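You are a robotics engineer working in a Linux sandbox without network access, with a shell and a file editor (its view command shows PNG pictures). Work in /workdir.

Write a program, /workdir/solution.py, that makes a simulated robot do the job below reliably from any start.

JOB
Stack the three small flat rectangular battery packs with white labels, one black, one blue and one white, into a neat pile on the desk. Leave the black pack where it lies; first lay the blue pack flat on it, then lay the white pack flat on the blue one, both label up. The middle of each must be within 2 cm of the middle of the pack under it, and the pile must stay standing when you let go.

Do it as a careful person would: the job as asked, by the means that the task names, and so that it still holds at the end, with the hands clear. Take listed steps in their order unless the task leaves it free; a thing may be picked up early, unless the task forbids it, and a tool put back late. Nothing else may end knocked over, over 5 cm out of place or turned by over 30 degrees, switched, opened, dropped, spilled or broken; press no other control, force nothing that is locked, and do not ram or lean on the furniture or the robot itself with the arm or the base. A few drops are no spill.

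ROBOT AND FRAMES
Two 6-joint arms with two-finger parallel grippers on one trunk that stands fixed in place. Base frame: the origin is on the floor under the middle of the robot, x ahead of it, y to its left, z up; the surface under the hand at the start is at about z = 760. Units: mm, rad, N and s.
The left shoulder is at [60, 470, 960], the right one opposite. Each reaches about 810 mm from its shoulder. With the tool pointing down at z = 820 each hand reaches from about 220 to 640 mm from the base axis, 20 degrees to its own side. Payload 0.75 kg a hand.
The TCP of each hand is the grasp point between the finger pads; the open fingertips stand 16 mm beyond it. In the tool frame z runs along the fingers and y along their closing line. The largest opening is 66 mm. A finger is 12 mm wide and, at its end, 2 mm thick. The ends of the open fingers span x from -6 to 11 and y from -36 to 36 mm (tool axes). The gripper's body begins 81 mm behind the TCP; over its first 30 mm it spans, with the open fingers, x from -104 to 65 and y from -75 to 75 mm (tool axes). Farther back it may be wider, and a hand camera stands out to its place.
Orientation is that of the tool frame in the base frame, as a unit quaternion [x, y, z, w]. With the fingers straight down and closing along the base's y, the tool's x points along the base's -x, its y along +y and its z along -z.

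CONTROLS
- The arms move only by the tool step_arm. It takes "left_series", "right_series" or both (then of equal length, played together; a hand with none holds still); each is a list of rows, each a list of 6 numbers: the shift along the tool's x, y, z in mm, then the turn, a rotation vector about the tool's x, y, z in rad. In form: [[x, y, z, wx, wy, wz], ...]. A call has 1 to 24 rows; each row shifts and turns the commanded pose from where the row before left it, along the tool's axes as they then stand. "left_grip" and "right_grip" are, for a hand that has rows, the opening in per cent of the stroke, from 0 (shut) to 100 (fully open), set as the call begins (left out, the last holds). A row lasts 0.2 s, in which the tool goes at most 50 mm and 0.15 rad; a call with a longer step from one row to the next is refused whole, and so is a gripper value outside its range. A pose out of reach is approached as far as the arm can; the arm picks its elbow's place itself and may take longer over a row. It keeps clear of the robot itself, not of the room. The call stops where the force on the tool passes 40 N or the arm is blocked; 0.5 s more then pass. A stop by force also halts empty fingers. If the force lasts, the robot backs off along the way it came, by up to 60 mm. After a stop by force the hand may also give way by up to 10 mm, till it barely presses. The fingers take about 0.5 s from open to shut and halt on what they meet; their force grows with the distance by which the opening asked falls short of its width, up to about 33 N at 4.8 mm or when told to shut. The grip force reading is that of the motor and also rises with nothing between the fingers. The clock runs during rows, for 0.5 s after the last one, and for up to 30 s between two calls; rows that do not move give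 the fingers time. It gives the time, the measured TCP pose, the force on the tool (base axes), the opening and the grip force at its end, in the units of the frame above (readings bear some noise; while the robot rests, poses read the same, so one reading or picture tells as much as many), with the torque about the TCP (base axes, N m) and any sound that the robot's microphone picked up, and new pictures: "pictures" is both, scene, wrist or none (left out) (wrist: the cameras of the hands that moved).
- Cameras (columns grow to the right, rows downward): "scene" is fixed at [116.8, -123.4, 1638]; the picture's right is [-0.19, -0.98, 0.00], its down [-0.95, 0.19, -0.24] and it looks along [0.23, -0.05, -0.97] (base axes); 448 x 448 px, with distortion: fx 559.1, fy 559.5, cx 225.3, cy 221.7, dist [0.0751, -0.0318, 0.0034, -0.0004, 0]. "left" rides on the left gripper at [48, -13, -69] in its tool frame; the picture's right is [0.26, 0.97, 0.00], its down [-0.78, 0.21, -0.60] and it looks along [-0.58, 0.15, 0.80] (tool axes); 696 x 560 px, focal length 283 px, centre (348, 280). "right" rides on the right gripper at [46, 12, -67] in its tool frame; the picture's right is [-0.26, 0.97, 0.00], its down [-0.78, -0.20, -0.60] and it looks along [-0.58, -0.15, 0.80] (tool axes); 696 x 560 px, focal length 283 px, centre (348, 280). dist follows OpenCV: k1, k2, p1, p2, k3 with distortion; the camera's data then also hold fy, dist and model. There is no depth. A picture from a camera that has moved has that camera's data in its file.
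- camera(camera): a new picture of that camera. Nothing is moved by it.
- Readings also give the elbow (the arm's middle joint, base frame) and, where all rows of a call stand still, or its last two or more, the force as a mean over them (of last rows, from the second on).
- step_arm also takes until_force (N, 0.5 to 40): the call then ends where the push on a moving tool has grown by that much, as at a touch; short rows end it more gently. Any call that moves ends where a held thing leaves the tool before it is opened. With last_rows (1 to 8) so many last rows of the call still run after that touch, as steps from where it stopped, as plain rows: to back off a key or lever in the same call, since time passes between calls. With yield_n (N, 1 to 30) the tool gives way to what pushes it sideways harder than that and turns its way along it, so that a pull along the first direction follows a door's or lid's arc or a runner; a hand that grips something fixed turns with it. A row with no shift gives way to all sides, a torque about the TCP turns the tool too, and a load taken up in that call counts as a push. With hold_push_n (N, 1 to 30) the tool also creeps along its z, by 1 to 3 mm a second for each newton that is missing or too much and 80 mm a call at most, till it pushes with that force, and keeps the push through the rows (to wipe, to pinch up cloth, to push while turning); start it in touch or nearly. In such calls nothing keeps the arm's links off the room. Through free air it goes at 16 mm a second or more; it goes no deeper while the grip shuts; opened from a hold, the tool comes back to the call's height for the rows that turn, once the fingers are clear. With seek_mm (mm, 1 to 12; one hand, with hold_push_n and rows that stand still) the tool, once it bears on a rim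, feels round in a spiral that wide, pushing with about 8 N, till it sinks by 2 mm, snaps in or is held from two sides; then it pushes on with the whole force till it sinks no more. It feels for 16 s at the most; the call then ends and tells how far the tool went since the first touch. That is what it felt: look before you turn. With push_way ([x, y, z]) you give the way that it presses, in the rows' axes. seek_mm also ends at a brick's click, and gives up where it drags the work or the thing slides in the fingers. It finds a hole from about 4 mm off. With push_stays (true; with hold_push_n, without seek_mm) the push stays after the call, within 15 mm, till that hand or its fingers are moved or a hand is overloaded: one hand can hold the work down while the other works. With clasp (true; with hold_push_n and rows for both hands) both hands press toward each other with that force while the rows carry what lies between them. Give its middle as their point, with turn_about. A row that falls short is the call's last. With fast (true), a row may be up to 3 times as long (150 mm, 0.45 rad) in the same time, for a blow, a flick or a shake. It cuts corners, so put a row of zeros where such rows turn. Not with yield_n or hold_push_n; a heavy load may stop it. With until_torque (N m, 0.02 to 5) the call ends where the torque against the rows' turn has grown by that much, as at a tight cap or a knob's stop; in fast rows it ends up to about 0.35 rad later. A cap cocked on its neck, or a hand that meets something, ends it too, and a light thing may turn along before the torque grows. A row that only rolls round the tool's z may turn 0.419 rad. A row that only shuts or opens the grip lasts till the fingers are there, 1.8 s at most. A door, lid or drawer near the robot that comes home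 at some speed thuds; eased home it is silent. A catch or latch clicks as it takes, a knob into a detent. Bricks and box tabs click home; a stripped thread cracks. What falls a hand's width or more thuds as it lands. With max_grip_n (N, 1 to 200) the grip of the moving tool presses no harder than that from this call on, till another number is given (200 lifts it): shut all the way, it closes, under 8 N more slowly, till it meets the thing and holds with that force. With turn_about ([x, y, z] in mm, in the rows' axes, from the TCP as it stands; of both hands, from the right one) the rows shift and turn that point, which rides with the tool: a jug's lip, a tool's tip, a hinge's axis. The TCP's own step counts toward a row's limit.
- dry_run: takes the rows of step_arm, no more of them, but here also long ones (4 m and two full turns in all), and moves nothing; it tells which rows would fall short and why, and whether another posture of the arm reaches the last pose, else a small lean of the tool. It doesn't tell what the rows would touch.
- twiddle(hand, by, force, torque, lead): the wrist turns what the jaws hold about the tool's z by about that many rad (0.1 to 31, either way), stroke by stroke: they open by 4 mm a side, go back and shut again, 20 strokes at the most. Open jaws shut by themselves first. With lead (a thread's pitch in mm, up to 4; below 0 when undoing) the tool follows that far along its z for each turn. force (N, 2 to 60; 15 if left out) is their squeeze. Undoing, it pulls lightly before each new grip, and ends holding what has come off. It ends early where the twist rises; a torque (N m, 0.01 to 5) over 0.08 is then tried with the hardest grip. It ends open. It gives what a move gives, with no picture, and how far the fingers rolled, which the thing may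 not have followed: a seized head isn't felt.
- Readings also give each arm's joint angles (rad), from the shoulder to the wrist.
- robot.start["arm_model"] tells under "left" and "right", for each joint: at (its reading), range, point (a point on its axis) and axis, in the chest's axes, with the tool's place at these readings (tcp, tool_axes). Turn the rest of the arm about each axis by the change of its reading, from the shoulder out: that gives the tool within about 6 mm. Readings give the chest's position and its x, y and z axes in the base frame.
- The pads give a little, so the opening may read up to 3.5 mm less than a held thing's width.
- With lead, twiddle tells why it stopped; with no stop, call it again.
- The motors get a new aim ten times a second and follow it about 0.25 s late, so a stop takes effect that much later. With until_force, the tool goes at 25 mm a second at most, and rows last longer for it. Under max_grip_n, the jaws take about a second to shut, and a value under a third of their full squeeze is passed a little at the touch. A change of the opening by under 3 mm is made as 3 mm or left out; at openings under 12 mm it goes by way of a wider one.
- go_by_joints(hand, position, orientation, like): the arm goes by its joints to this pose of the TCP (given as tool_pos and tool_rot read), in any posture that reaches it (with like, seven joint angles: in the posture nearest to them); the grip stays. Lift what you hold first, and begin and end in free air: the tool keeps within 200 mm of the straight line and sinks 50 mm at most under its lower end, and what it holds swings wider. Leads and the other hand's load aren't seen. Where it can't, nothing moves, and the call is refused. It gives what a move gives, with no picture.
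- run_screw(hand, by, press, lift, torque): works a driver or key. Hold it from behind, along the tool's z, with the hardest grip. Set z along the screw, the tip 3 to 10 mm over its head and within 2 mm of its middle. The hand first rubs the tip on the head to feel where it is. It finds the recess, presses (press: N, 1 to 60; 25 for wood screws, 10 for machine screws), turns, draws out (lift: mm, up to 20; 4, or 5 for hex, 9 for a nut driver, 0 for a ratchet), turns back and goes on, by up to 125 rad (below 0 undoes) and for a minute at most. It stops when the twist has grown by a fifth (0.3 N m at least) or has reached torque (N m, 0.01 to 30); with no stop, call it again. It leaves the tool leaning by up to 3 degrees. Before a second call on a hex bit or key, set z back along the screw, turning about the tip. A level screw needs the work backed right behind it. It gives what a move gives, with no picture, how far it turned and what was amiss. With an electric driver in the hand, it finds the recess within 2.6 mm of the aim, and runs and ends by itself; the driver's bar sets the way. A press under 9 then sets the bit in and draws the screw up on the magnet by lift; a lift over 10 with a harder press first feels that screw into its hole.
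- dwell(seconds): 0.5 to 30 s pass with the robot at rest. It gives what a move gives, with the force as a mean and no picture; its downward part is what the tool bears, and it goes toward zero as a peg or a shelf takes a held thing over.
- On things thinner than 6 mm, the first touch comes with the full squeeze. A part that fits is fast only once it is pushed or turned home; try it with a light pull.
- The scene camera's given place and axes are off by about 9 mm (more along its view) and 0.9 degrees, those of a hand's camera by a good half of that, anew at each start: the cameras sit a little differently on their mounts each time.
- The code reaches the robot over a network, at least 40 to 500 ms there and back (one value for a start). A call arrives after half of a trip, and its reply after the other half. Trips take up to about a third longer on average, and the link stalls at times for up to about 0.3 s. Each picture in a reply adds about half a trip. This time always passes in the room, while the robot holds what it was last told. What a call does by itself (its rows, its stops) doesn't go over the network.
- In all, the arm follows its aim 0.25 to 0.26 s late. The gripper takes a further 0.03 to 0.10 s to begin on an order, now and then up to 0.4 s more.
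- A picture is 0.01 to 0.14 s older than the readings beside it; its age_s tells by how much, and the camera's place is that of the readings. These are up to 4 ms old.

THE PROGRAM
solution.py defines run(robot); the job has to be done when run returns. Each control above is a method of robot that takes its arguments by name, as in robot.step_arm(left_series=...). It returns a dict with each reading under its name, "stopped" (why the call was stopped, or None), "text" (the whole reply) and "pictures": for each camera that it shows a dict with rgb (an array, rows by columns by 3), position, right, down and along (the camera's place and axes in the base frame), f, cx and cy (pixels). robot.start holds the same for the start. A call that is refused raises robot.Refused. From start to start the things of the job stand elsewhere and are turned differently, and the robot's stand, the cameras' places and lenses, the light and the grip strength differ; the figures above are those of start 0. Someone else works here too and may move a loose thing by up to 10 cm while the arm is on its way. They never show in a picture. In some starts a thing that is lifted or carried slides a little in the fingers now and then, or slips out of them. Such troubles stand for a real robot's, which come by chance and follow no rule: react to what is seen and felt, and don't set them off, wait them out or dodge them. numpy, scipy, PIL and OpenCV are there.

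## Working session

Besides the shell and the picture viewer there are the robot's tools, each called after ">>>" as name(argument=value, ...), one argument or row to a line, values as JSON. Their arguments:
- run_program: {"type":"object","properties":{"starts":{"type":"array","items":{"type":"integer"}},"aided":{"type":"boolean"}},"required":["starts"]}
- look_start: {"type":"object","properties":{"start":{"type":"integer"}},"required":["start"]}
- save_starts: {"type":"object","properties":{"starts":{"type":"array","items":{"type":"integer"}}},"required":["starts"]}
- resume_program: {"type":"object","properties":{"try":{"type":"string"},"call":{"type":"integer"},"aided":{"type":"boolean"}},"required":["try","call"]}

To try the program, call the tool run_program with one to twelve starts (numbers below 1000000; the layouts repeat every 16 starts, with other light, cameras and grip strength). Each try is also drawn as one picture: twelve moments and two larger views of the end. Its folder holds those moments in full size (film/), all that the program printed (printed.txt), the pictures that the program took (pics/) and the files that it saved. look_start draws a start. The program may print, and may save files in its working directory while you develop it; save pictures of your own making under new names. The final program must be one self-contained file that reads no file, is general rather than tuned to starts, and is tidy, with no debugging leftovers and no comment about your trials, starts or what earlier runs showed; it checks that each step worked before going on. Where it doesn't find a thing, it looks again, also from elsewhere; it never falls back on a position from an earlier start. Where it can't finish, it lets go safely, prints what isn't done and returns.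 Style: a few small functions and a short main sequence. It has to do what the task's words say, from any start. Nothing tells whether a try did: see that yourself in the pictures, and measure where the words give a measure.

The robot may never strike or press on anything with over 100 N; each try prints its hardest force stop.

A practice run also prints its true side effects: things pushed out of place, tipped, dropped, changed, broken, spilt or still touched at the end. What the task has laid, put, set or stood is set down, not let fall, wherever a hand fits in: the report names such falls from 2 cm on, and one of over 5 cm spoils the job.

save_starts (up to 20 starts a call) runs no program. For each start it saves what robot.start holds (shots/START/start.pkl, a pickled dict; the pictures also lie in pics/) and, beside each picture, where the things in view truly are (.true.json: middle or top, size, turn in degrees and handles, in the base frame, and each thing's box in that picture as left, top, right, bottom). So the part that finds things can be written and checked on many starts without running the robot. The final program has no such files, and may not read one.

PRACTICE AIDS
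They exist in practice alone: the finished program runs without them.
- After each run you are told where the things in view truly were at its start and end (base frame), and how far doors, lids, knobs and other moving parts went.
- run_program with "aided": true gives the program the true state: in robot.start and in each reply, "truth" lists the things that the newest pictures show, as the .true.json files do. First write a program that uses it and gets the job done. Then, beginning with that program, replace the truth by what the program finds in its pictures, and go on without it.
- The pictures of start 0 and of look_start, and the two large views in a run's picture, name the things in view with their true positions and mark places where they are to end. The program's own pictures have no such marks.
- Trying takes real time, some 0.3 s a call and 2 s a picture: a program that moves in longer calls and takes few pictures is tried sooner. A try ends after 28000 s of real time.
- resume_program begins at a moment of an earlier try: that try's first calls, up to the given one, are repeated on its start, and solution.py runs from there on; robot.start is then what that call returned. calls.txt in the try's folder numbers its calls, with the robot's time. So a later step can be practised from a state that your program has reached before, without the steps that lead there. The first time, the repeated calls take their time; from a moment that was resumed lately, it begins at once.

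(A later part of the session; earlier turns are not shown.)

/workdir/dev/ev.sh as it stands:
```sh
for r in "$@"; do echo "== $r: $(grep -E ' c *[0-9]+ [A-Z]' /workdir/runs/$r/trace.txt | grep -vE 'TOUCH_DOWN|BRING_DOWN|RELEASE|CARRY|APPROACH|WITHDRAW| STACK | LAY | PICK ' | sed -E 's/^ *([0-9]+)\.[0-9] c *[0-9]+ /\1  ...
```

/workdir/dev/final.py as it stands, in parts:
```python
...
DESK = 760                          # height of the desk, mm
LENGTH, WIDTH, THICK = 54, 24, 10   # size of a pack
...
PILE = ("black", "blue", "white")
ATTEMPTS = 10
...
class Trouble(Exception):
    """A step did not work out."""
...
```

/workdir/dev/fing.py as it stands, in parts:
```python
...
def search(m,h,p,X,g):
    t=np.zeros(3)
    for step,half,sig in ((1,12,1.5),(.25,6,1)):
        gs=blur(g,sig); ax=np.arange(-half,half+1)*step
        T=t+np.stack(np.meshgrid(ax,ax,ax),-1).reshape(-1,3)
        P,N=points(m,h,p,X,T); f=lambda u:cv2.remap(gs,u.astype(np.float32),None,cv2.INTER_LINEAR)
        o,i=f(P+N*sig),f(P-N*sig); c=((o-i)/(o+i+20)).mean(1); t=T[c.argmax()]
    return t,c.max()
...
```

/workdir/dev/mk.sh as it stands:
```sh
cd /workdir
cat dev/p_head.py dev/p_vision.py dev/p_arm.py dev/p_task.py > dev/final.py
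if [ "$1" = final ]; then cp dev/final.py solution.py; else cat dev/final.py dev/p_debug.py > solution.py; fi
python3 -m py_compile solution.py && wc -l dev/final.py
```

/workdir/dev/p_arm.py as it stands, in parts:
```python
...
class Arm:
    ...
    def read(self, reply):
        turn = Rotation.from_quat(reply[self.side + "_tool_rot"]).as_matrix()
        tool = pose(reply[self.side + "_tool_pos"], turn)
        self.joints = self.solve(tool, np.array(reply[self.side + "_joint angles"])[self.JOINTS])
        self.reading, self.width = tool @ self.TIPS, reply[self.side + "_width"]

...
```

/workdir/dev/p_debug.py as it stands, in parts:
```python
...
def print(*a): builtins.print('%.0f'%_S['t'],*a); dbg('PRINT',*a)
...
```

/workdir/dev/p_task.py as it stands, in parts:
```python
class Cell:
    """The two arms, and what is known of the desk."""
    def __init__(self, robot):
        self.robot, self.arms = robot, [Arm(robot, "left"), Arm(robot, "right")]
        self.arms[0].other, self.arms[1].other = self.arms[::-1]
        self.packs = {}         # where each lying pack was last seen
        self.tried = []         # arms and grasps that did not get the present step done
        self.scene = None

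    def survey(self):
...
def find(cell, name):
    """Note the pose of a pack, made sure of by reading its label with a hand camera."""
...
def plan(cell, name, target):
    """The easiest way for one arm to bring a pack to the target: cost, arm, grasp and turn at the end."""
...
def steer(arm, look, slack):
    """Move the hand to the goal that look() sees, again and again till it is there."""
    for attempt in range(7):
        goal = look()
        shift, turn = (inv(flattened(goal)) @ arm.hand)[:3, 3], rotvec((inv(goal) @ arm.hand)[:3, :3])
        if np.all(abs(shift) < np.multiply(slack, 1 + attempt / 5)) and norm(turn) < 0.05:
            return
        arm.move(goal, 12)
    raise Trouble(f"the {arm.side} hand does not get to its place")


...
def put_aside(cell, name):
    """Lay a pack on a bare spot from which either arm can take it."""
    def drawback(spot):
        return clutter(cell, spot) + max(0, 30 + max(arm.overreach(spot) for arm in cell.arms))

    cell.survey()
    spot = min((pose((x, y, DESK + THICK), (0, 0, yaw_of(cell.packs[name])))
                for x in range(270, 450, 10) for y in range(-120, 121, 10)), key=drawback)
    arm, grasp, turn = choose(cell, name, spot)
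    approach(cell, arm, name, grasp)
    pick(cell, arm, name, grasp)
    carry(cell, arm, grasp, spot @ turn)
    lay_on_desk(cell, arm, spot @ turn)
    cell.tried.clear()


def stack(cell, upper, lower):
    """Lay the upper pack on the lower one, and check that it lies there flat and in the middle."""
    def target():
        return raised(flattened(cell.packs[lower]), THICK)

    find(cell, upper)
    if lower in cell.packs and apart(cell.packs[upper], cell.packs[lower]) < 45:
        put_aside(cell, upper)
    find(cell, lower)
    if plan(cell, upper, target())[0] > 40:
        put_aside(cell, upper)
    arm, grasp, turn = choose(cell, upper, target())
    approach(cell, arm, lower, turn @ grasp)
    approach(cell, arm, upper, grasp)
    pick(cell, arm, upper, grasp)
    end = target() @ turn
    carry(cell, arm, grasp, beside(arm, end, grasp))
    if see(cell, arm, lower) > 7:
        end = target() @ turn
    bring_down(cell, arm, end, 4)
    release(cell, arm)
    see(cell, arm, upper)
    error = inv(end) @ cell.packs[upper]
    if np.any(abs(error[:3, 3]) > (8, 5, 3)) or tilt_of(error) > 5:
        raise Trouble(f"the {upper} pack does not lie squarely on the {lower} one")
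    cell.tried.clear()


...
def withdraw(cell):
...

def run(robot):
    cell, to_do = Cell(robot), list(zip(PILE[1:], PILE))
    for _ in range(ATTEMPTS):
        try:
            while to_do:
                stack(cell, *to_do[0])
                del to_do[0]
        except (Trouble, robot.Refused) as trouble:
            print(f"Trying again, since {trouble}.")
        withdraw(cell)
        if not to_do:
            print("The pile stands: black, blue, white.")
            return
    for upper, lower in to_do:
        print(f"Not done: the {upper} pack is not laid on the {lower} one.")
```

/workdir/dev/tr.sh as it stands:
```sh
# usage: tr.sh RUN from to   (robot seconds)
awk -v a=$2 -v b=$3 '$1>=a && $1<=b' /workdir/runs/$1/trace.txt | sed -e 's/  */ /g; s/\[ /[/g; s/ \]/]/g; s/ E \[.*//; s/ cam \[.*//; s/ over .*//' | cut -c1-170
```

>>> run_program(
  starts=[10,12,3,4,13,15],
  aided=true,
)

```text
start 10: the program ran to its end; ended at 517 s after 241 calls; force stops 0; side effects: none; picture: runs/018_start10/film.png
truly, at the start (base frame, mm): blue cell pack middle [361.0, 224.0, 765.0], turned -70.0 degrees; black cell pack middle [433.0, 154.0, 765.0], turned 149.0 degrees; white cell pack middle [259.0, -59.0, 765.0], turned -120.0 degrees; soldering iron cord middle [521.0, -68.0, 766.0]; black precision screwdriver middle [547.0, 313.0, 769.0], turned 161.0 degrees; soldering iron middle [555.0, -130.0, 798.0], turned 90.0 degrees; green thumbstick board middle [540.0, 55.0, 772.0], turned -85.0 degrees; silicone heat mat middle [538.0, 62.0, 761.0], turned -88.0 degrees; grey-faced rumble motor middle [589.0, 368.0, 772.0], turned -86.0 degrees; red battery lead middle [614.0, 362.0, 794.0]; soldering iron stand middle [573.0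, -130.0, 782.0], turned -90.0 degrees; pouch battery middle [597.0, 395.0, 773.0], turned -62.0 degrees; work mat middle [603.0, 397.0, 761.0], turned -90.0 degrees; soldering temperature dial middle [633.0, 0.0, 780.0], turned to 130.0 degrees (shut 0.0, open 250.0); silver-faced rumble motor middle [611.0, 419.0, 772.0], turned -94.0 degrees; soldering station switch middle [665.0, -15.0, 833.0], slid to 0.0 (shut 0.0, open 10.0)
truly, at the end (base frame, mm): blue cell pack middle [436.0, 153.0, 775.0], turned 149.0 degrees; black cell pack middle [433.0, 154.0, 765.0], turned 149.0 degrees; white cell pack middle [436.0, 155.0, 785.0], turned -31.0 degrees; cleaning cloth middle [508.0, -302.0, 761.0], its own corners [[426.0, -223.0, 761.0], [429.0, -380.0, 761.0], [586.0, -379.0, 761.0], [583.0, -222.0, 761.0]], 100% lying open; black precision screwdriver middle [547.0, 313.0, 769.0], turned 161.0 degrees; grey-faced rumble motor middle [589.0, 368.0, 772.0], turned -86.0 degrees; work mat middle [603.0, 397.0, 761.0], turned -90.0 degrees; opened game controller middle [641.0, 379.0, 792.0], turned -107.0 degrees; white direction pad middle [630.0, -335.0, 764.0], turned -70.0 degrees; used thumb cap middle [620.0, -275.0, 770.0], turned -90.0 degrees; soldering iron middle [555.0, -130.0, 798.0], turned 90.0 degrees; outer thumbstick middle [648.0, 344.0, 771.0], turned to 0.0 degrees (shut 0.0, open 22.0); foam swab middle [562.0, 175.0, 763.0], turned -8.0 degrees; measuring jug middle [575.0, -560.0, 672.0], turned -90.0 degrees
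truly, parts that move: soldering temperature dial turns from 0 (shut) to 250 (open) degrees: 130 at the start, 130 to 130 on the way, 130 at the end; soldering station switch slides from 0 (shut) to 10 (open) mm: 0 at the start, 0 to 0 on the way, 0 at the end; inner thumbstick turns from 0 (shut) to 22 (open) degrees: 0 at the start, 0 to 0 on the way, 0 at the end; right trigger turns from 0 (shut) to 18 (open) degrees: -0 at the start, -0 to -0 on the way, -0 at the end; outer thumbstick turns from 0 (shut) to 22 (open) degrees: 0 at the start, 0 to 0 on the way, 0 at the end; right bumper button slides from 0 (shut) to 1 (open) mm: -0 at the start, -0 to -0 on the way, -0 at the end
293 Trying again, since the left hand does not get to its place.
517 The pile stands: black, blue, white.

start 12: the program ran to its end; ended at 438 s after 198 calls; force stops 0; side effects: none; picture: runs/018_start12/film.png
truly, at the start (base frame, mm): blue cell pack middle [373.0, 82.0, 765.0], turned -70.0 degrees; black cell pack middle [438.0, 150.0, 765.0], turned -176.0 degrees; white cell pack middle [397.0, -116.0, 765.0], turned -120.0 degrees; soldering iron middle [555.0, -130.0, 798.0], turned 90.0 degrees; soldering iron cord middle [521.0, -68.0, 766.0]; black precision screwdriver middle [547.0, 313.0, 769.0], turned 161.0 degrees; soldering iron stand middle [572.0, -130.0, 782.0], turned -90.0 degrees; green thumbstick board middle [540.0, 55.0, 772.0], turned -85.0 degrees; silicone heat mat middle [538.0, 62.0, 761.0], turned -88.0 degrees; grey-faced rumble motor middle [589.0, 368.0, 772.0], turned -86.0 degrees; red battery lead middle [614.0, 362.0, 794.0]; cleaning cloth middle [508.0, -302.0, 761.0], its own corners [[426.0, -223.0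, 761.0], [429.0, -380.0, 761.0], [586.0, -380.0, 761.0], [583.0, -222.0, 761.0]], 100% lying open; foam swab middle [563.0, 175.0, 763.0], turned -8.0 degrees; pouch battery middle [597.0, 395.0, 773.0], turned -62.0 degrees; right trigger middle [663.0, 323.0, 800.0], turned to -0.0 degrees (shut 0.0, open 18.0); work mat middle [603.0, 397.0, 761.0], turned -90.0 degrees
truly, at the end (base frame, mm): blue cell pack middle [438.0, 151.0, 775.0], turned -176.0 degrees; black cell pack middle [438.0, 150.0, 765.0], turned -176.0 degrees; white cell pack middle [438.0, 151.0, 785.0], turned -177.0 degrees; cleaning cloth middle [508.0, -302.0, 761.0], its own corners [[426.0, -223.0, 761.0], [429.0, -380.0, 761.0], [586.0, -380.0, 761.0], [583.0, -222.0, 761.0]], 100% lying open; black precision screwdriver middle [547.0, 313.0, 769.0], turned 161.0 degrees; grey-faced rumble motor middle [589.0, 368.0, 772.0], turned -86.0 degrees; pouch battery middle [597.0, 395.0, 773.0], turned -62.0 degrees; red battery lead middle [614.0, 362.0, 794.0]; left motor lead middle [621.0, 416.0, 789.0]; work mat middle [603.0, 397.0, 761.0], turned -90.0 degrees; silver-faced rumble motor middle [611.0, 418.0, 772.0], turned -94.0 degrees; opened game controller middle [641.0, 379.0, 792.0], turned -107.0 degrees; inner thumbstick middle [641.0, 398.0, 771.0], turned to 0.0 degrees (shut 0.0, open 22.0); white direction pad middle [630.0, -335.0, 764.0], turned -70.0 degrees; used thumb cap middle [620.0, -275.0, 770.0], turned -90.0 degrees; soldering iron middle [555.0, -130.0, 798.0], turned 90.0 degrees
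truly, parts that move: right trigger turns from 0 (shut) to 18 (open) degrees: -0 at the start, -0 to -0 on the way, -0 at the end; soldering temperature dial turns from 0 (shut) to 250 (open) degrees: 130 at the start, 130 to 130 on the way, 130 at the end; soldering station switch slides from 0 (shut) to 10 (open) mm: 0 at the start, 0 to 0 on the way, 0 at the end; inner thumbstick turns from 0 (shut) to 22 (open) degrees: 0 at the start, 0 to 0 on the way, 0 at the end; fume fan rotor turns from 0 (shut) to 360 (open) degrees: -0 at the start, -0 to -0 on the way, -0 at the end; right bumper button slides from 0 (shut) to 1 (open) mm: -0 at the start, -0 to -0 on the way, -0 at the end; outer thumbstick turns from 0 (shut) to 22 (open) degrees: 0 at the start, 0 to 0 on the way, 0 at the end
437 The pile stands: black, blue, white.

start 3: the program ran to its end; ended at 348 s after 192 calls; force stops 0; side effects: none; picture: runs/018_start3/film.png
truly, at the start (base frame, mm): blue cell pack middle [366.0, 119.0, 765.0], turned -70.0 degrees; black cell pack middle [402.0, -142.0, 765.0], turned 34.0 degrees; white cell pack middle [324.0, -178.0, 765.0], turned -120.0 degrees; soldering iron cord middle [621.0, -268.0, 766.0]; soldering iron middle [655.0, -330.0, 798.0], turned 90.0 degrees; green thumbstick board middle [640.0, -145.0, 772.0], turned -85.0 degrees; silicone heat mat middle [638.0, -138.0, 761.0], turned -88.0 degrees; black precision screwdriver middle [647.0, 113.0, 769.0], turned 161.0 degrees; soldering iron stand middle [672.0, -330.0, 782.0], turned -90.0 degrees; soldering temperature dial middle [733.0, -200.0, 780.0], turned to 130.0 degrees (shut 0.0, open 250.0); foam swab middle [662.0, -25.0, 763.0], turned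 -8.0 degrees; soldering station switch middle [765.0, -215.0, 833.0], slid to 0.0 (shut 0.0, open 10.0); grey-faced rumble motor middle [689.0, 168.0, 772.0], turned -86.0 degrees; cleaning cloth middle [608.0, -502.0, 761.0], its own corners [[526.0, -423.0, 761.0], [529.0, -580.0, 761.0], [686.0, -580.0, 761.0], [683.0, -422.0, 761.0]], 100% lying open
truly, at the end (base frame, mm): blue cell pack middle [402.0, -142.0, 775.0], turned 34.0 degrees; black cell pack middle [402.0, -142.0, 765.0], turned 34.0 degrees; white cell pack middle [402.0, -141.0, 785.0], turned -146.0 degrees; cleaning cloth middle [608.0, -502.0, 761.0], its own corners [[526.0, -423.0, 761.0], [529.0, -580.0, 761.0], [686.0, -580.0, 761.0], [683.0, -422.0, 761.0]], 100% lying open; soldering iron middle [655.0, -330.0, 798.0], turned 90.0 degrees; soldering iron cord middle [621.0, -268.0, 766.0]
truly, parts that move: soldering temperature dial turns from 0 (shut) to 250 (open) degrees: 130 at the start, 130 to 130 on the way, 130 at the end; soldering station switch slides from 0 (shut) to 10 (open) mm: 0 at the start, 0 to 0 on the way, 0 at the end; inner thumbstick turns from 0 (shut) to 22 (open) degrees: 0 at the start, 0 to 0 on the way, 0 at the end; right trigger turns from 0 (shut) to 18 (open) degrees: -0 at the start, -0 to -0 on the way, -0 at the end; outer thumbstick turns from 0 (shut) to 22 (open) degrees: 0 at the start, 0 to 0 on the way, 0 at the end
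348 The pile stands: black, blue, white.

start 4: the program ran to its end; ended at 440 s after 204 calls; force stops 0; side effects: none; picture: runs/018_start4/film.png
truly, at the start (base frame, mm): blue cell pack middle [383.0, 196.0, 765.0], turned -70.0 degrees; black cell pack middle [403.0, -116.0, 765.0], turned 147.0 degrees; white cell pack middle [314.0, -88.0, 765.0], turned -120.0 degrees; soldering iron cord middle [521.0, -168.0, 766.0]; soldering iron middle [555.0, -230.0, 798.0], turned 90.0 degrees; green thumbstick board middle [540.0, -45.0, 772.0], turned -85.0 degrees; silicone heat mat middle [538.0, -38.0, 761.0], turned -88.0 degrees; black precision screwdriver middle [547.0, 213.0, 769.0], turned 161.0 degrees; soldering iron stand middle [572.0, -230.0, 782.0], turned -90.0 degrees; soldering temperature dial middle [633.0, -100.0, 780.0], turned to 130.0 degrees (shut 0.0, open 250.0); foam swab middle [562.0, 75.0, 763.0], turned -8.0 degrees; soldering station switch middle [665.0, -115.0, 833.0], slid to 0.0 (shut 0.0, open 10.0); grey-faced rumble motor middle [589.0, 268.0, 772.0], turned -86.0 degrees; pouch battery middle [597.0, 295.0, 773.0], turned -62.0 degrees; cleaning cloth middle [508.0, -402.0, 761.0], its own corners [[426.0, -323.0, 761.0], [429.0, -480.0, 761.0], [586.0, -480.0, 761.0], [583.0, -322.0, 761.0]], 100% lying open; work mat middle [603.0, 297.0, 761.0], turned -90.0 degrees
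truly, at the end (base frame, mm): blue cell pack middle [401.0, -115.0, 775.0], turned 148.0 degrees; black cell pack middle [403.0, -116.0, 765.0], turned 147.0 degrees; white cell pack middle [401.0, -114.0, 785.0], turned 148.0 degrees; cleaning cloth middle [508.0, -402.0, 761.0], its own corners [[426.0, -323.0, 761.0], [429.0, -480.0, 761.0], [586.0, -480.0, 761.0], [583.0, -322.0, 761.0]], 100% lying open; soldering iron middle [555.0, -230.0, 798.0], turned 90.0 degrees; used thumb cap middle [620.0, -375.0, 770.0], turned -90.0 degrees; soldering iron cord middle [521.0, -168.0, 766.0]; black precision screwdriver middle [547.0, 213.0, 769.0], turned 161.0 degrees; soldering iron stand middle [572.0, -230.0, 782.0], turned -90.0 degrees; white direction pad middle [630.0, -435.0, 764.0], turned -70.0 degrees; work mat middle [603.0, 297.0, 761.0], turned -90.0 degrees; used thumb cap middle [630.0, -330.0, 770.0], turned -90.0 degrees; opened game controller middle [641.0, 279.0, 792.0], turned -107.0 degrees
truly, parts that move: soldering temperature dial turns from 0 (shut) to 250 (open) degrees: 130 at the start, 130 to 130 on the way, 130 at the end; soldering station switch slides from 0 (shut) to 10 (open) mm: 0 at the start, 0 to 0 on the way, 0 at the end; right trigger turns from 0 (shut) to 18 (open) degrees: -0 at the start, -0 to -0 on the way, -0 at the end; inner thumbstick turns from 0 (shut) to 22 (open) degrees: 0 at the start, 0 to 0 on the way, 0 at the end; outer thumbstick turns from 0 (shut) to 22 (open) degrees: 0 at the start, 0 to 0 on the way, 0 at the end; right bumper button slides from 0 (shut) to 1 (open) mm: -0 at the start, -0 to -0 on the way, -0 at the end
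440 The pile stands: black, blue, white.

start 13: the program ran to its end; ended at 369 s after 198 calls; force stops 0; side effects: none; picture: runs/018_start13/film.png
truly, at the start (base frame, mm): blue cell pack middle [378.0, 309.0, 765.0], turned -70.0 degrees; black cell pack middle [332.0, 113.0, 765.0], turned -8.0 degrees; white cell pack middle [396.0, -136.0, 765.0], turned -120.0 degrees; soldering iron middle [555.0, -130.0, 798.0], turned 90.0 degrees; black precision screwdriver middle [547.0, 313.0, 769.0], turned 161.0 degrees; soldering iron cord middle [521.0, -68.0, 766.0]; red battery lead middle [614.0, 362.0, 794.0]; grey-faced rumble motor middle [589.0, 368.0, 772.0], turned -86.0 degrees; pouch battery middle [597.0, 395.0, 773.0], turned -62.0 degrees; soldering iron stand middle [573.0, -130.0, 782.0], turned -90.0 degrees; work mat middle [603.0, 397.0, 761.0], turned -90.0 degrees; green thumbstick board middle [540.0, 55.0, 772.0], turned -85.0 degrees; opened game controller middle [641.0, 379.0, 792.0], turned -107.0 degrees; silver-faced rumble motor middle [611.0, 419.0, 772.0], turned -94.0 degrees; silicone heat mat middle [538.0, 62.0, 761.0], turned -88.0 degrees; right trigger middle [663.0, 323.0, 800.0], turned to -0.0 degrees (shut 0.0, open 18.0)
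truly, at the end (base frame, mm): blue cell pack middle [332.0, 114.0, 775.0], turned -9.0 degrees; black cell pack middle [332.0, 113.0, 765.0], turned -8.0 degrees; white cell pack middle [332.0, 114.0, 785.0], turned -9.0 degrees; cleaning cloth middle [508.0, -302.0, 761.0], its own corners [[426.0, -223.0, 761.0], [429.0, -380.0, 761.0], [586.0, -379.0, 761.0], [583.0, -222.0, 761.0]], 100% lying open; black precision screwdriver middle [547.0, 313.0, 769.0], turned 161.0 degrees; grey-faced rumble motor middle [589.0, 368.0, 772.0], turned -86.0 degrees; pouch battery middle [597.0, 395.0, 773.0], turned -62.0 degrees; screw dish middle [515.0, 635.0, 772.0], turned -90.0 degrees; work mat middle [603.0, 397.0, 761.0], turned -90.0 degrees; silver-faced rumble motor middle [611.0, 419.0, 772.0], turned -94.0 degrees; opened game controller middle [641.0, 379.0, 792.0], turned -107.0 degrees; white direction pad middle [630.0, -335.0, 764.0], turned -70.0 degrees; used thumb cap middle [620.0, -275.0, 770.0], turned -90.0 degrees; soldering iron middle [555.0, -130.0, 798.0], turned 90.0 degrees; outer thumbstick middle [648.0, 344.0, 771.0], turned to 0.0 degrees (shut 0.0, open 22.0); blue pry tool middle [641.0, 520.0, 764.0], turned -83.0 degrees
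truly, parts that move: right trigger turns from 0 (shut) to 18 (open) degrees: -0 at the start, -0 to -0 on the way, -0 at the end; soldering temperature dial turns from 0 (shut) to 250 (open) degrees: 130 at the start, 130 to 130 on the way, 130 at the end; soldering station switch slides from 0 (shut) to 10 (open) mm: 0 at the start, 0 to 0 on the way, 0 at the end; inner thumbstick turns from 0 (shut) to 22 (open) degrees: 0 at the start, 0 to 0 on the way, 0 at the end; left trigger turns from 0 (shut) to 18 (open) degrees: -0 at the start, -0 to -0 on the way, -0 at the end; right bumper button slides from 0 (shut) to 1 (open) mm: -0 at the start, -0 to -0 on the way, -0 at the end; outer thumbstick turns from 0 (shut) to 22 (open) degrees: 0 at the start, 0 to 0 on the way, 0 at the end
369 The pile stands: black, blue, white.

start 15: the program ran to its end; ended at 369 s after 190 calls; force stops 0; side effects: none; picture: runs/018_start15/film.png
truly, at the start (base frame, mm): blue cell pack middle [355.0, 105.0, 765.0], turned -70.0 degrees; black cell pack middle [333.0, -140.0, 765.0], turned -123.0 degrees; white cell pack middle [468.0, -136.0, 765.0], turned -120.0 degrees; soldering iron middle [655.0, -330.0, 798.0], turned 90.0 degrees; soldering iron cord middle [621.0, -268.0, 766.0]; green thumbstick board middle [640.0, -145.0, 772.0], turned -85.0 degrees; soldering iron stand middle [672.0, -330.0, 782.0], turned -90.0 degrees; silicone heat mat middle [638.0, -138.0, 761.0], turned -88.0 degrees; black precision screwdriver middle [647.0, 113.0, 769.0], turned 161.0 degrees; cleaning cloth middle [608.0, -502.0, 761.0], its own corners [[526.0, -423.0, 761.0], [529.0, -580.0, 761.0], [686.0, -580.0, 761.0], [683.0, -422.0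, 761.0]], 100% lying open; soldering station switch middle [765.0, -215.0, 833.0], slid to 0.0 (shut 0.0, open 10.0); soldering temperature dial middle [733.0, -200.0, 780.0], turned to 130.0 degrees (shut 0.0, open 250.0); grey-faced rumble motor middle [689.0, 168.0, 772.0], turned -86.0 degrees; pouch battery middle [697.0, 195.0, 773.0], turned -62.0 degrees; used thumb cap middle [730.0, -430.0, 770.0], turned -90.0 degrees
truly, at the end (base frame, mm): blue cell pack middle [335.0, -139.0, 775.0], turned -124.0 degrees; black cell pack middle [333.0, -140.0, 765.0], turned -123.0 degrees; white cell pack middle [337.0, -137.0, 785.0], turned -124.0 degrees; screw dish middle [615.0, 435.0, 772.0], turned -90.0 degrees; cleaning cloth middle [608.0, -502.0, 761.0], its own corners [[526.0, -423.0, 761.0], [529.0, -580.0, 761.0], [686.0, -580.0, 761.0], [683.0, -422.0, 761.0]], 100% lying open; soldering iron middle [655.0, -330.0, 798.0], turned 90.0 degrees; soldering iron cord middle [621.0, -268.0, 766.0]; repair card middle [610.0, 630.0, 760.0], turned -86.0 degrees
truly, parts that move: soldering station switch slides from 0 (shut) to 10 (open) mm: 0 at the start, 0 to 0 on the way, 0 at the end; soldering temperature dial turns from 0 (shut) to 250 (open) degrees: 130 at the start, 130 to 130 on the way, 130 at the end; inner thumbstick turns from 0 (shut) to 22 (open) degrees: 0 at the start, 0 to 0 on the way, 0 at the end; right trigger turns from 0 (shut) to 18 (open) degrees: -0 at the start, -0 to -0 on the way, -0 at the end; outer thumbstick turns from 0 (shut) to 22 (open) degrees: 0 at the start, 0 to 0 on the way, 0 at the end
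368 The pile stands: black, blue, white.
```

```bash
cd /workdir && sh dev/ev.sh 018_start10 018_start12 018_start3 018_start4 018_start13 018_start15; sh dev/tr.sh 018_start10 235 300
```

```text
== 018_start10: 0 FIND blue|33 FIND black|62 PLAN blue cost 2.6 left yaw 180 lean -0 flip False|167 OK-blue|167 FIND white|197 FIND blue|223 PLAN white cost 11.2 left yaw 180 lean 6 flip False|293 PRINT the left hand does not get to its place.|307 FIND white|322 FIND blue|348 PLAN white cost 13.1 left yaw 0 lean -6 flip True|424 REGRASP|506 OK-white|516 PRINT The pile stands: black, blue, white.|
== 018_start12: 0 FIND blue|33 FIND black|63 PLAN blue cost 3.3 left yaw 0 lean -0 flip False|166 OK-blue|166 FIND white|201 FIND blue|227 PLAN white cost inf left yaw 0 lean -24 flip False|227 PUT_ASIDE white|238 PLAN white cost 1.5 right yaw 180 lean -0 flip False|315 PLAN white cost 3.1 left yaw 180 lean -0 flip False|426 OK-white|437 PRINT The pile stands: black, blue, white.|
== 018_start3: 0 FIND blue|30 FIND black|56 PLAN blue cost inf left yaw 0 lean -24 flip False|56 PUT_ASIDE blue|66 PLAN blue cost 12.7 left yaw 0 lean -12 flip False|124 PLAN blue cost 9.7 right yaw 0 lean 6 flip False|228 OK-blue|228 FIND white|253 FIND blue|266 PLAN white cost 3.5 right yaw 180 lean -0 flip True|338 OK-white|348 PRINT The pile stands: black, blue, white.|
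== 018_start4: 0 FIND blue|32 FIND black|60 PLAN blue cost inf left yaw 0 lean -24 flip False|60 PUT_ASIDE blue|71 PLAN blue cost 1.4 left yaw 0 lean -0 flip False|150 PLAN blue cost 2.5 right yaw 180 lean -0 flip False|283 OK-blue|283 FIND white|314 FIND blue|329 PLAN white cost 1.8 right yaw 180 lean -0 flip False|428 OK-white|440 PRINT The pile stands: black, blue, white.|
== 018_start13: 0 FIND blue|28 FIND black|53 PLAN blue cost 1.7 left yaw 0 lean -0 flip False|133 OK-blue|133 FIND white|160 FIND blue|182 PLAN white cost inf left yaw 0 lean -24 flip False|182 PUT_ASIDE white|191 PLAN white cost 0.6 right yaw 180 lean -0 flip False|257 PLAN white cost 2.0 left yaw 0 lean -0 flip False|359 OK-white|368 PRINT The pile stands: black, blue, white.|
== 018_start15: 0 FIND blue|31 FIND black|59 PLAN blue cost inf left yaw 0 lean -24 flip False|59 PUT_ASIDE blue|69 PLAN blue cost 7.7 left yaw 0 lean -6 flip False|141 PLAN blue cost 7.0 right yaw 180 lean -6 flip False|239 OK-blue|239 FIND white|268 FIND blue|281 PLAN white cost 0.5 right yaw 180 lean -0 flip False|358 OK-white|368 PRINT The pile stands: black, blue, white.|
 238.3 c101 move l [447.8 144.1 841.8] by [82. 1.8 -81.4] err [-1.2 0.4 -1.6] 0.3deg
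 239.4 c102 sight l blue m0.96 n4 [442.1 152.9 781.8] yaw145.3 tilt0.7 inhand [-2.3 4.4 -59.2] w 65.8 -true [6.1 -0.1 1.8] -3.7
 242.3 c103 move l [445.3 150.9 803.] by [-1.5 6.5 -37.3] err [-0.1 1.4 -1.2] 0.2deg
 243.3 c104 sight l blue m0.98 n1 [441. 153.4 782.] yaw145.2 tilt0.8 inhand [-1.7 -1.6 -19.8] w 65.8 -true [5. 0.4 2.] -3.8
 243.3 c104 APPROACH white
 246.2 c105 move l [445.1 152.6 905.] by [0. 0. 103.5] err [-82. -0.4 1.1] 0.6deg
 251.8 c106 move l [267.4 -40.4 908.6] by [-95.7 -192.5 2.5] err [0.2 0. -0.7] 0.3deg
 257.4 c109 sight l white m0.94 n4 [267.5 -51.8 772.3] yaw-123.5 tilt0.8 inhand [0.4 -5.9 -132.9] w 65.8 -true [8.5 7.2 2.3] -3.5
 260.9 c110 move l [271.2 -46.1 828.4] by [3.2 -7. -76.3] err [-0. -1.3 3.6] 0.6deg
 262.1 c111 sight l white m0.96 n1 [265.1 -52.7 772.1] yaw-123.5 tilt1.4 inhand [-1.2 2.4 -60.1] w 65.8 -true [6.1 6.3 2.1] -3.5
 264.7 c112 move l [265.4 -49.9 793.6] by [-5.8 -2.7 -38.1] err [1.8 -0.4 -0.8] 0.3deg
 265.9 c113 sight l white m0.98 n1 [263.1 -52.9 772.5] yaw-123.4 tilt0.4 inhand [-2.3 1.7 -20.3] w 65.8 -true [4.1 6.1 2.5] -3.4
 265.9 c113 PICK white
 268.0 c114 grip l 44 43.8 z 792.4 [-0.3 0.7 -1.6]
 269.2 c115 sight l white m0.98 n1 [262.8 -53. 772.6] yaw-123.5 tilt0.1 inhand [-3. 1.1 -18.5] w 43.8 -true [3.8 6. 2.6] -3.5
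 271.2 c116 move l [263.6 -51.9 777.] by [-3. -2.2 -13.6] err [-1.2 0.3 -1.7] 0.4deg
 272.3 c117 sight l white m0.98 n1 [262.8 -53.3 772.6] yaw-123.6 tilt0.2 inhand [-1. -1.5 -2.5] w 43.8 -true [3.8 5.7 2.6] -3.6
 273.5 c118 sight l white m0.98 n1 [262.9 -53.4 772.8] yaw-123.6 tilt0.0 inhand [-1.2 -1.8 -2.1] w 43.8 -true [3.9 5.6 2.8] -3.6
 275.6 c119 move l [262.9 -53.4 764.3] by [0.7 -2.2 -10.4] err [-0.1 -0.3 2.2] 0.2deg
 276.6 c120 sight l white m0.98 n1 [262.8 -53.3 772.7] yaw-123.5 tilt0.3 inhand [-0.2 0.5 6.2] w 43.8 -true [3.8 5.7 2.7] -3.5
 278.5 c121 move l [262.8 -53.3 764.2] by [-0.2 0.6 -2.3] err [-0.6 -0.5 -0.8] 0.2deg
 279.5 c122 sight l white m0.99 n1 [262.8 -53.5 772.9] yaw-123.5 tilt0.3 inhand [-0.4 -0.4 9.8] w 43.8 -true [3.8 5.5 2.9] -3.5
 281.4 c123 move l [262.8 -53.5 764.4] by [0.7 0.2 1.3] err [-1.2 -0.6 -2.1] 0.3deg
 282.4 c124 sight l white m0.98 n1 [262.9 -53.5 772.6] yaw-123.4 tilt0.3 inhand [0. -0.8 10.3] w 43.8 -true [3.9 5.5 2.6] -3.4
 284.3 c125 move l [262.9 -53.5 764.1] by [1.3 0.5 1.7] err [-1.5 1.6 -2.] 0.5deg
 285.4 c126 sight l white m0.99 n1 [263. -53.5 772.5] yaw-123.6 tilt0.1 inhand [-1.7 -2.3 10.2] w 43.8 -true [4. 5.5 2.5] -3.6
 287.3 c127 move l [263. -53.5 764.] by [1.6 -1.8 1.8] err [0.8 -0.1 1.6] 0.3deg
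 288.3 c128 sight l white m0.98 n1 [263. -53.3 772.4] yaw-123.4 tilt0.1 inhand [-0.8 1.2 6.3] w 43.8 -true [4. 5.7 2.4] -3.4
 290.1 c129 move l [263. -53.3 763.9] by [-1.1 0.6 -2.1] err [1.2 1.5 -1.5] 0.2deg
 291.2 c130 sight l white m0.99 n1 [262.8 -53.4 772.6] yaw-123.4 tilt0.2 inhand [-3.2 0.3 10.] w 44.0 -true [3.8 5.6 2.6] -3.4
 293.0 c131 move l [262.8 -53.4 764.1] by [-1.4 -1.6 1.8] err [-0.1 1.2 0.5] 0.4deg
 293.0 c131 PRINT Trying again, since the left hand does not get to its place.
 293.0 c131 WITHDRAW
 296.2 c132 move l [262.7 -52.3 905.] by [0. 0. 140.3] err [-1.1 0. -1.8] 0.2deg
```

```bash
cd /workdir && python3 - <<'E'
import re,glob,numpy as np
E=[]
for f in sorted(glob.glob('runs/01[0-8]_*/trace.txt')):
    L=open(f).read().split('\n'); mode=None;n=0
    for l in L:
        m=re.match(r' *[\d.]+ c *\d+ ([A-Z_]+)',l)
        if m: mode=m.group(1); n=0
        if mode=='FIND' and '-true' in l:
            n+=1
            if n==2:
                v=[float(x) for x in re.search(r'-true \[(.*?)\]',l).group(1).split()]; E.append(v)
E=np.array(E); print(len(E),E.mean(0),E.std(0),E.min(0),E.max(0)); print(np.sort(E[:,2]))
E
```

```text
70 [ 3.55714286 -0.83714286  0.66714286] [3.07977603 4.62496862 1.32748112] [ -3.2 -15.1  -2.4] [10.4  7.7  3. ]
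[-2.4 -2.  -1.7 -1.4 -1.3 -1.3 -1.2 -1.2 -1.1 -1.  -0.8 -0.5 -0.5 -0.5
 -0.4 -0.4 -0.4 -0.3 -0.3 -0.3 -0.3 -0.2 -0.1 -0.1 -0.1  0.1  0.1  0.2
  0.3  0.3  0.3  0.3  0.4  0.5  0.6  0.6  0.7  1.   1.   1.1  1.1  1.2
  1.2  1.2  1.3  1.3  1.6  1.6  1.6  1.6  1.7  1.7  2.   2.   2.1  2.1
  2.1  2.1  2.1  2.2  2.2  2.3  2.3  2.4  2.5  2.5  2.5  2.7  2.8  3. ]
```

```bash
cd /workdir && cat > dev/sub.py <<'E'
def sub(f,a,b):
    f='/workdir/dev/'+f; s=open(f).read(); assert s.count(a)==1,(f,a,s.count(a)); open(f,'w').write(s.replace(a,b))
E
python3 - <<'E'
exec(open('/workdir/dev/sub.py').read())
sub('p_task.py',"np.multiply(slack, 1 + attempt / 5)","np.add(slack, 0.3 * attempt)")
sub('p_task.py',"for attempt in range(7):","for attempt in range(8):")
sub('p_task.py','''        self.scene = None
''','''        self.laid = 1           # how many packs the pile has
        self.scene = None
''')
sub('p_task.py','''    find(cell, lower)
    if plan(''','''    find(cell, lower)
    if cell.laid > 1 and cell.packs[lower][2, 3] < DESK + (cell.laid - 0.5) * THICK:
        cell.laid -= 1
        raise Trouble(f"the {lower} pack no longer lies on the pile")
    if plan(''')
sub('p_task.py','''one")
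    cell.tried.clear()
''','''one")
    cell.laid += 1
    cell.tried.clear()
''')
s=open('/workdir/dev/p_task.py').read()
s=s[:s.index('def run(robot):')]+'''def run(robot):
    cell = Cell(robot)
    for _ in range(ATTEMPTS):
        try:
            while cell.laid < len(PILE):
                stack(cell, PILE[cell.laid], PILE[cell.laid - 1])
        except (Trouble, robot.Refused) as trouble:
            print(f"Trying again, since {trouble}.")
        withdraw(cell)
        if cell.laid == len(PILE):
            print("The pile stands: black, blue, white.")
            return
    for upper, lower in zip(PILE[cell.laid:], PILE[cell.laid - 1:]):
        print(f"Not done: the {upper} pack is not laid on the {lower} one.")
'''
open('/workdir/dev/p_task.py','w').write(s)
E
sh dev/mk.sh
```

```text
766 dev/final.py
```

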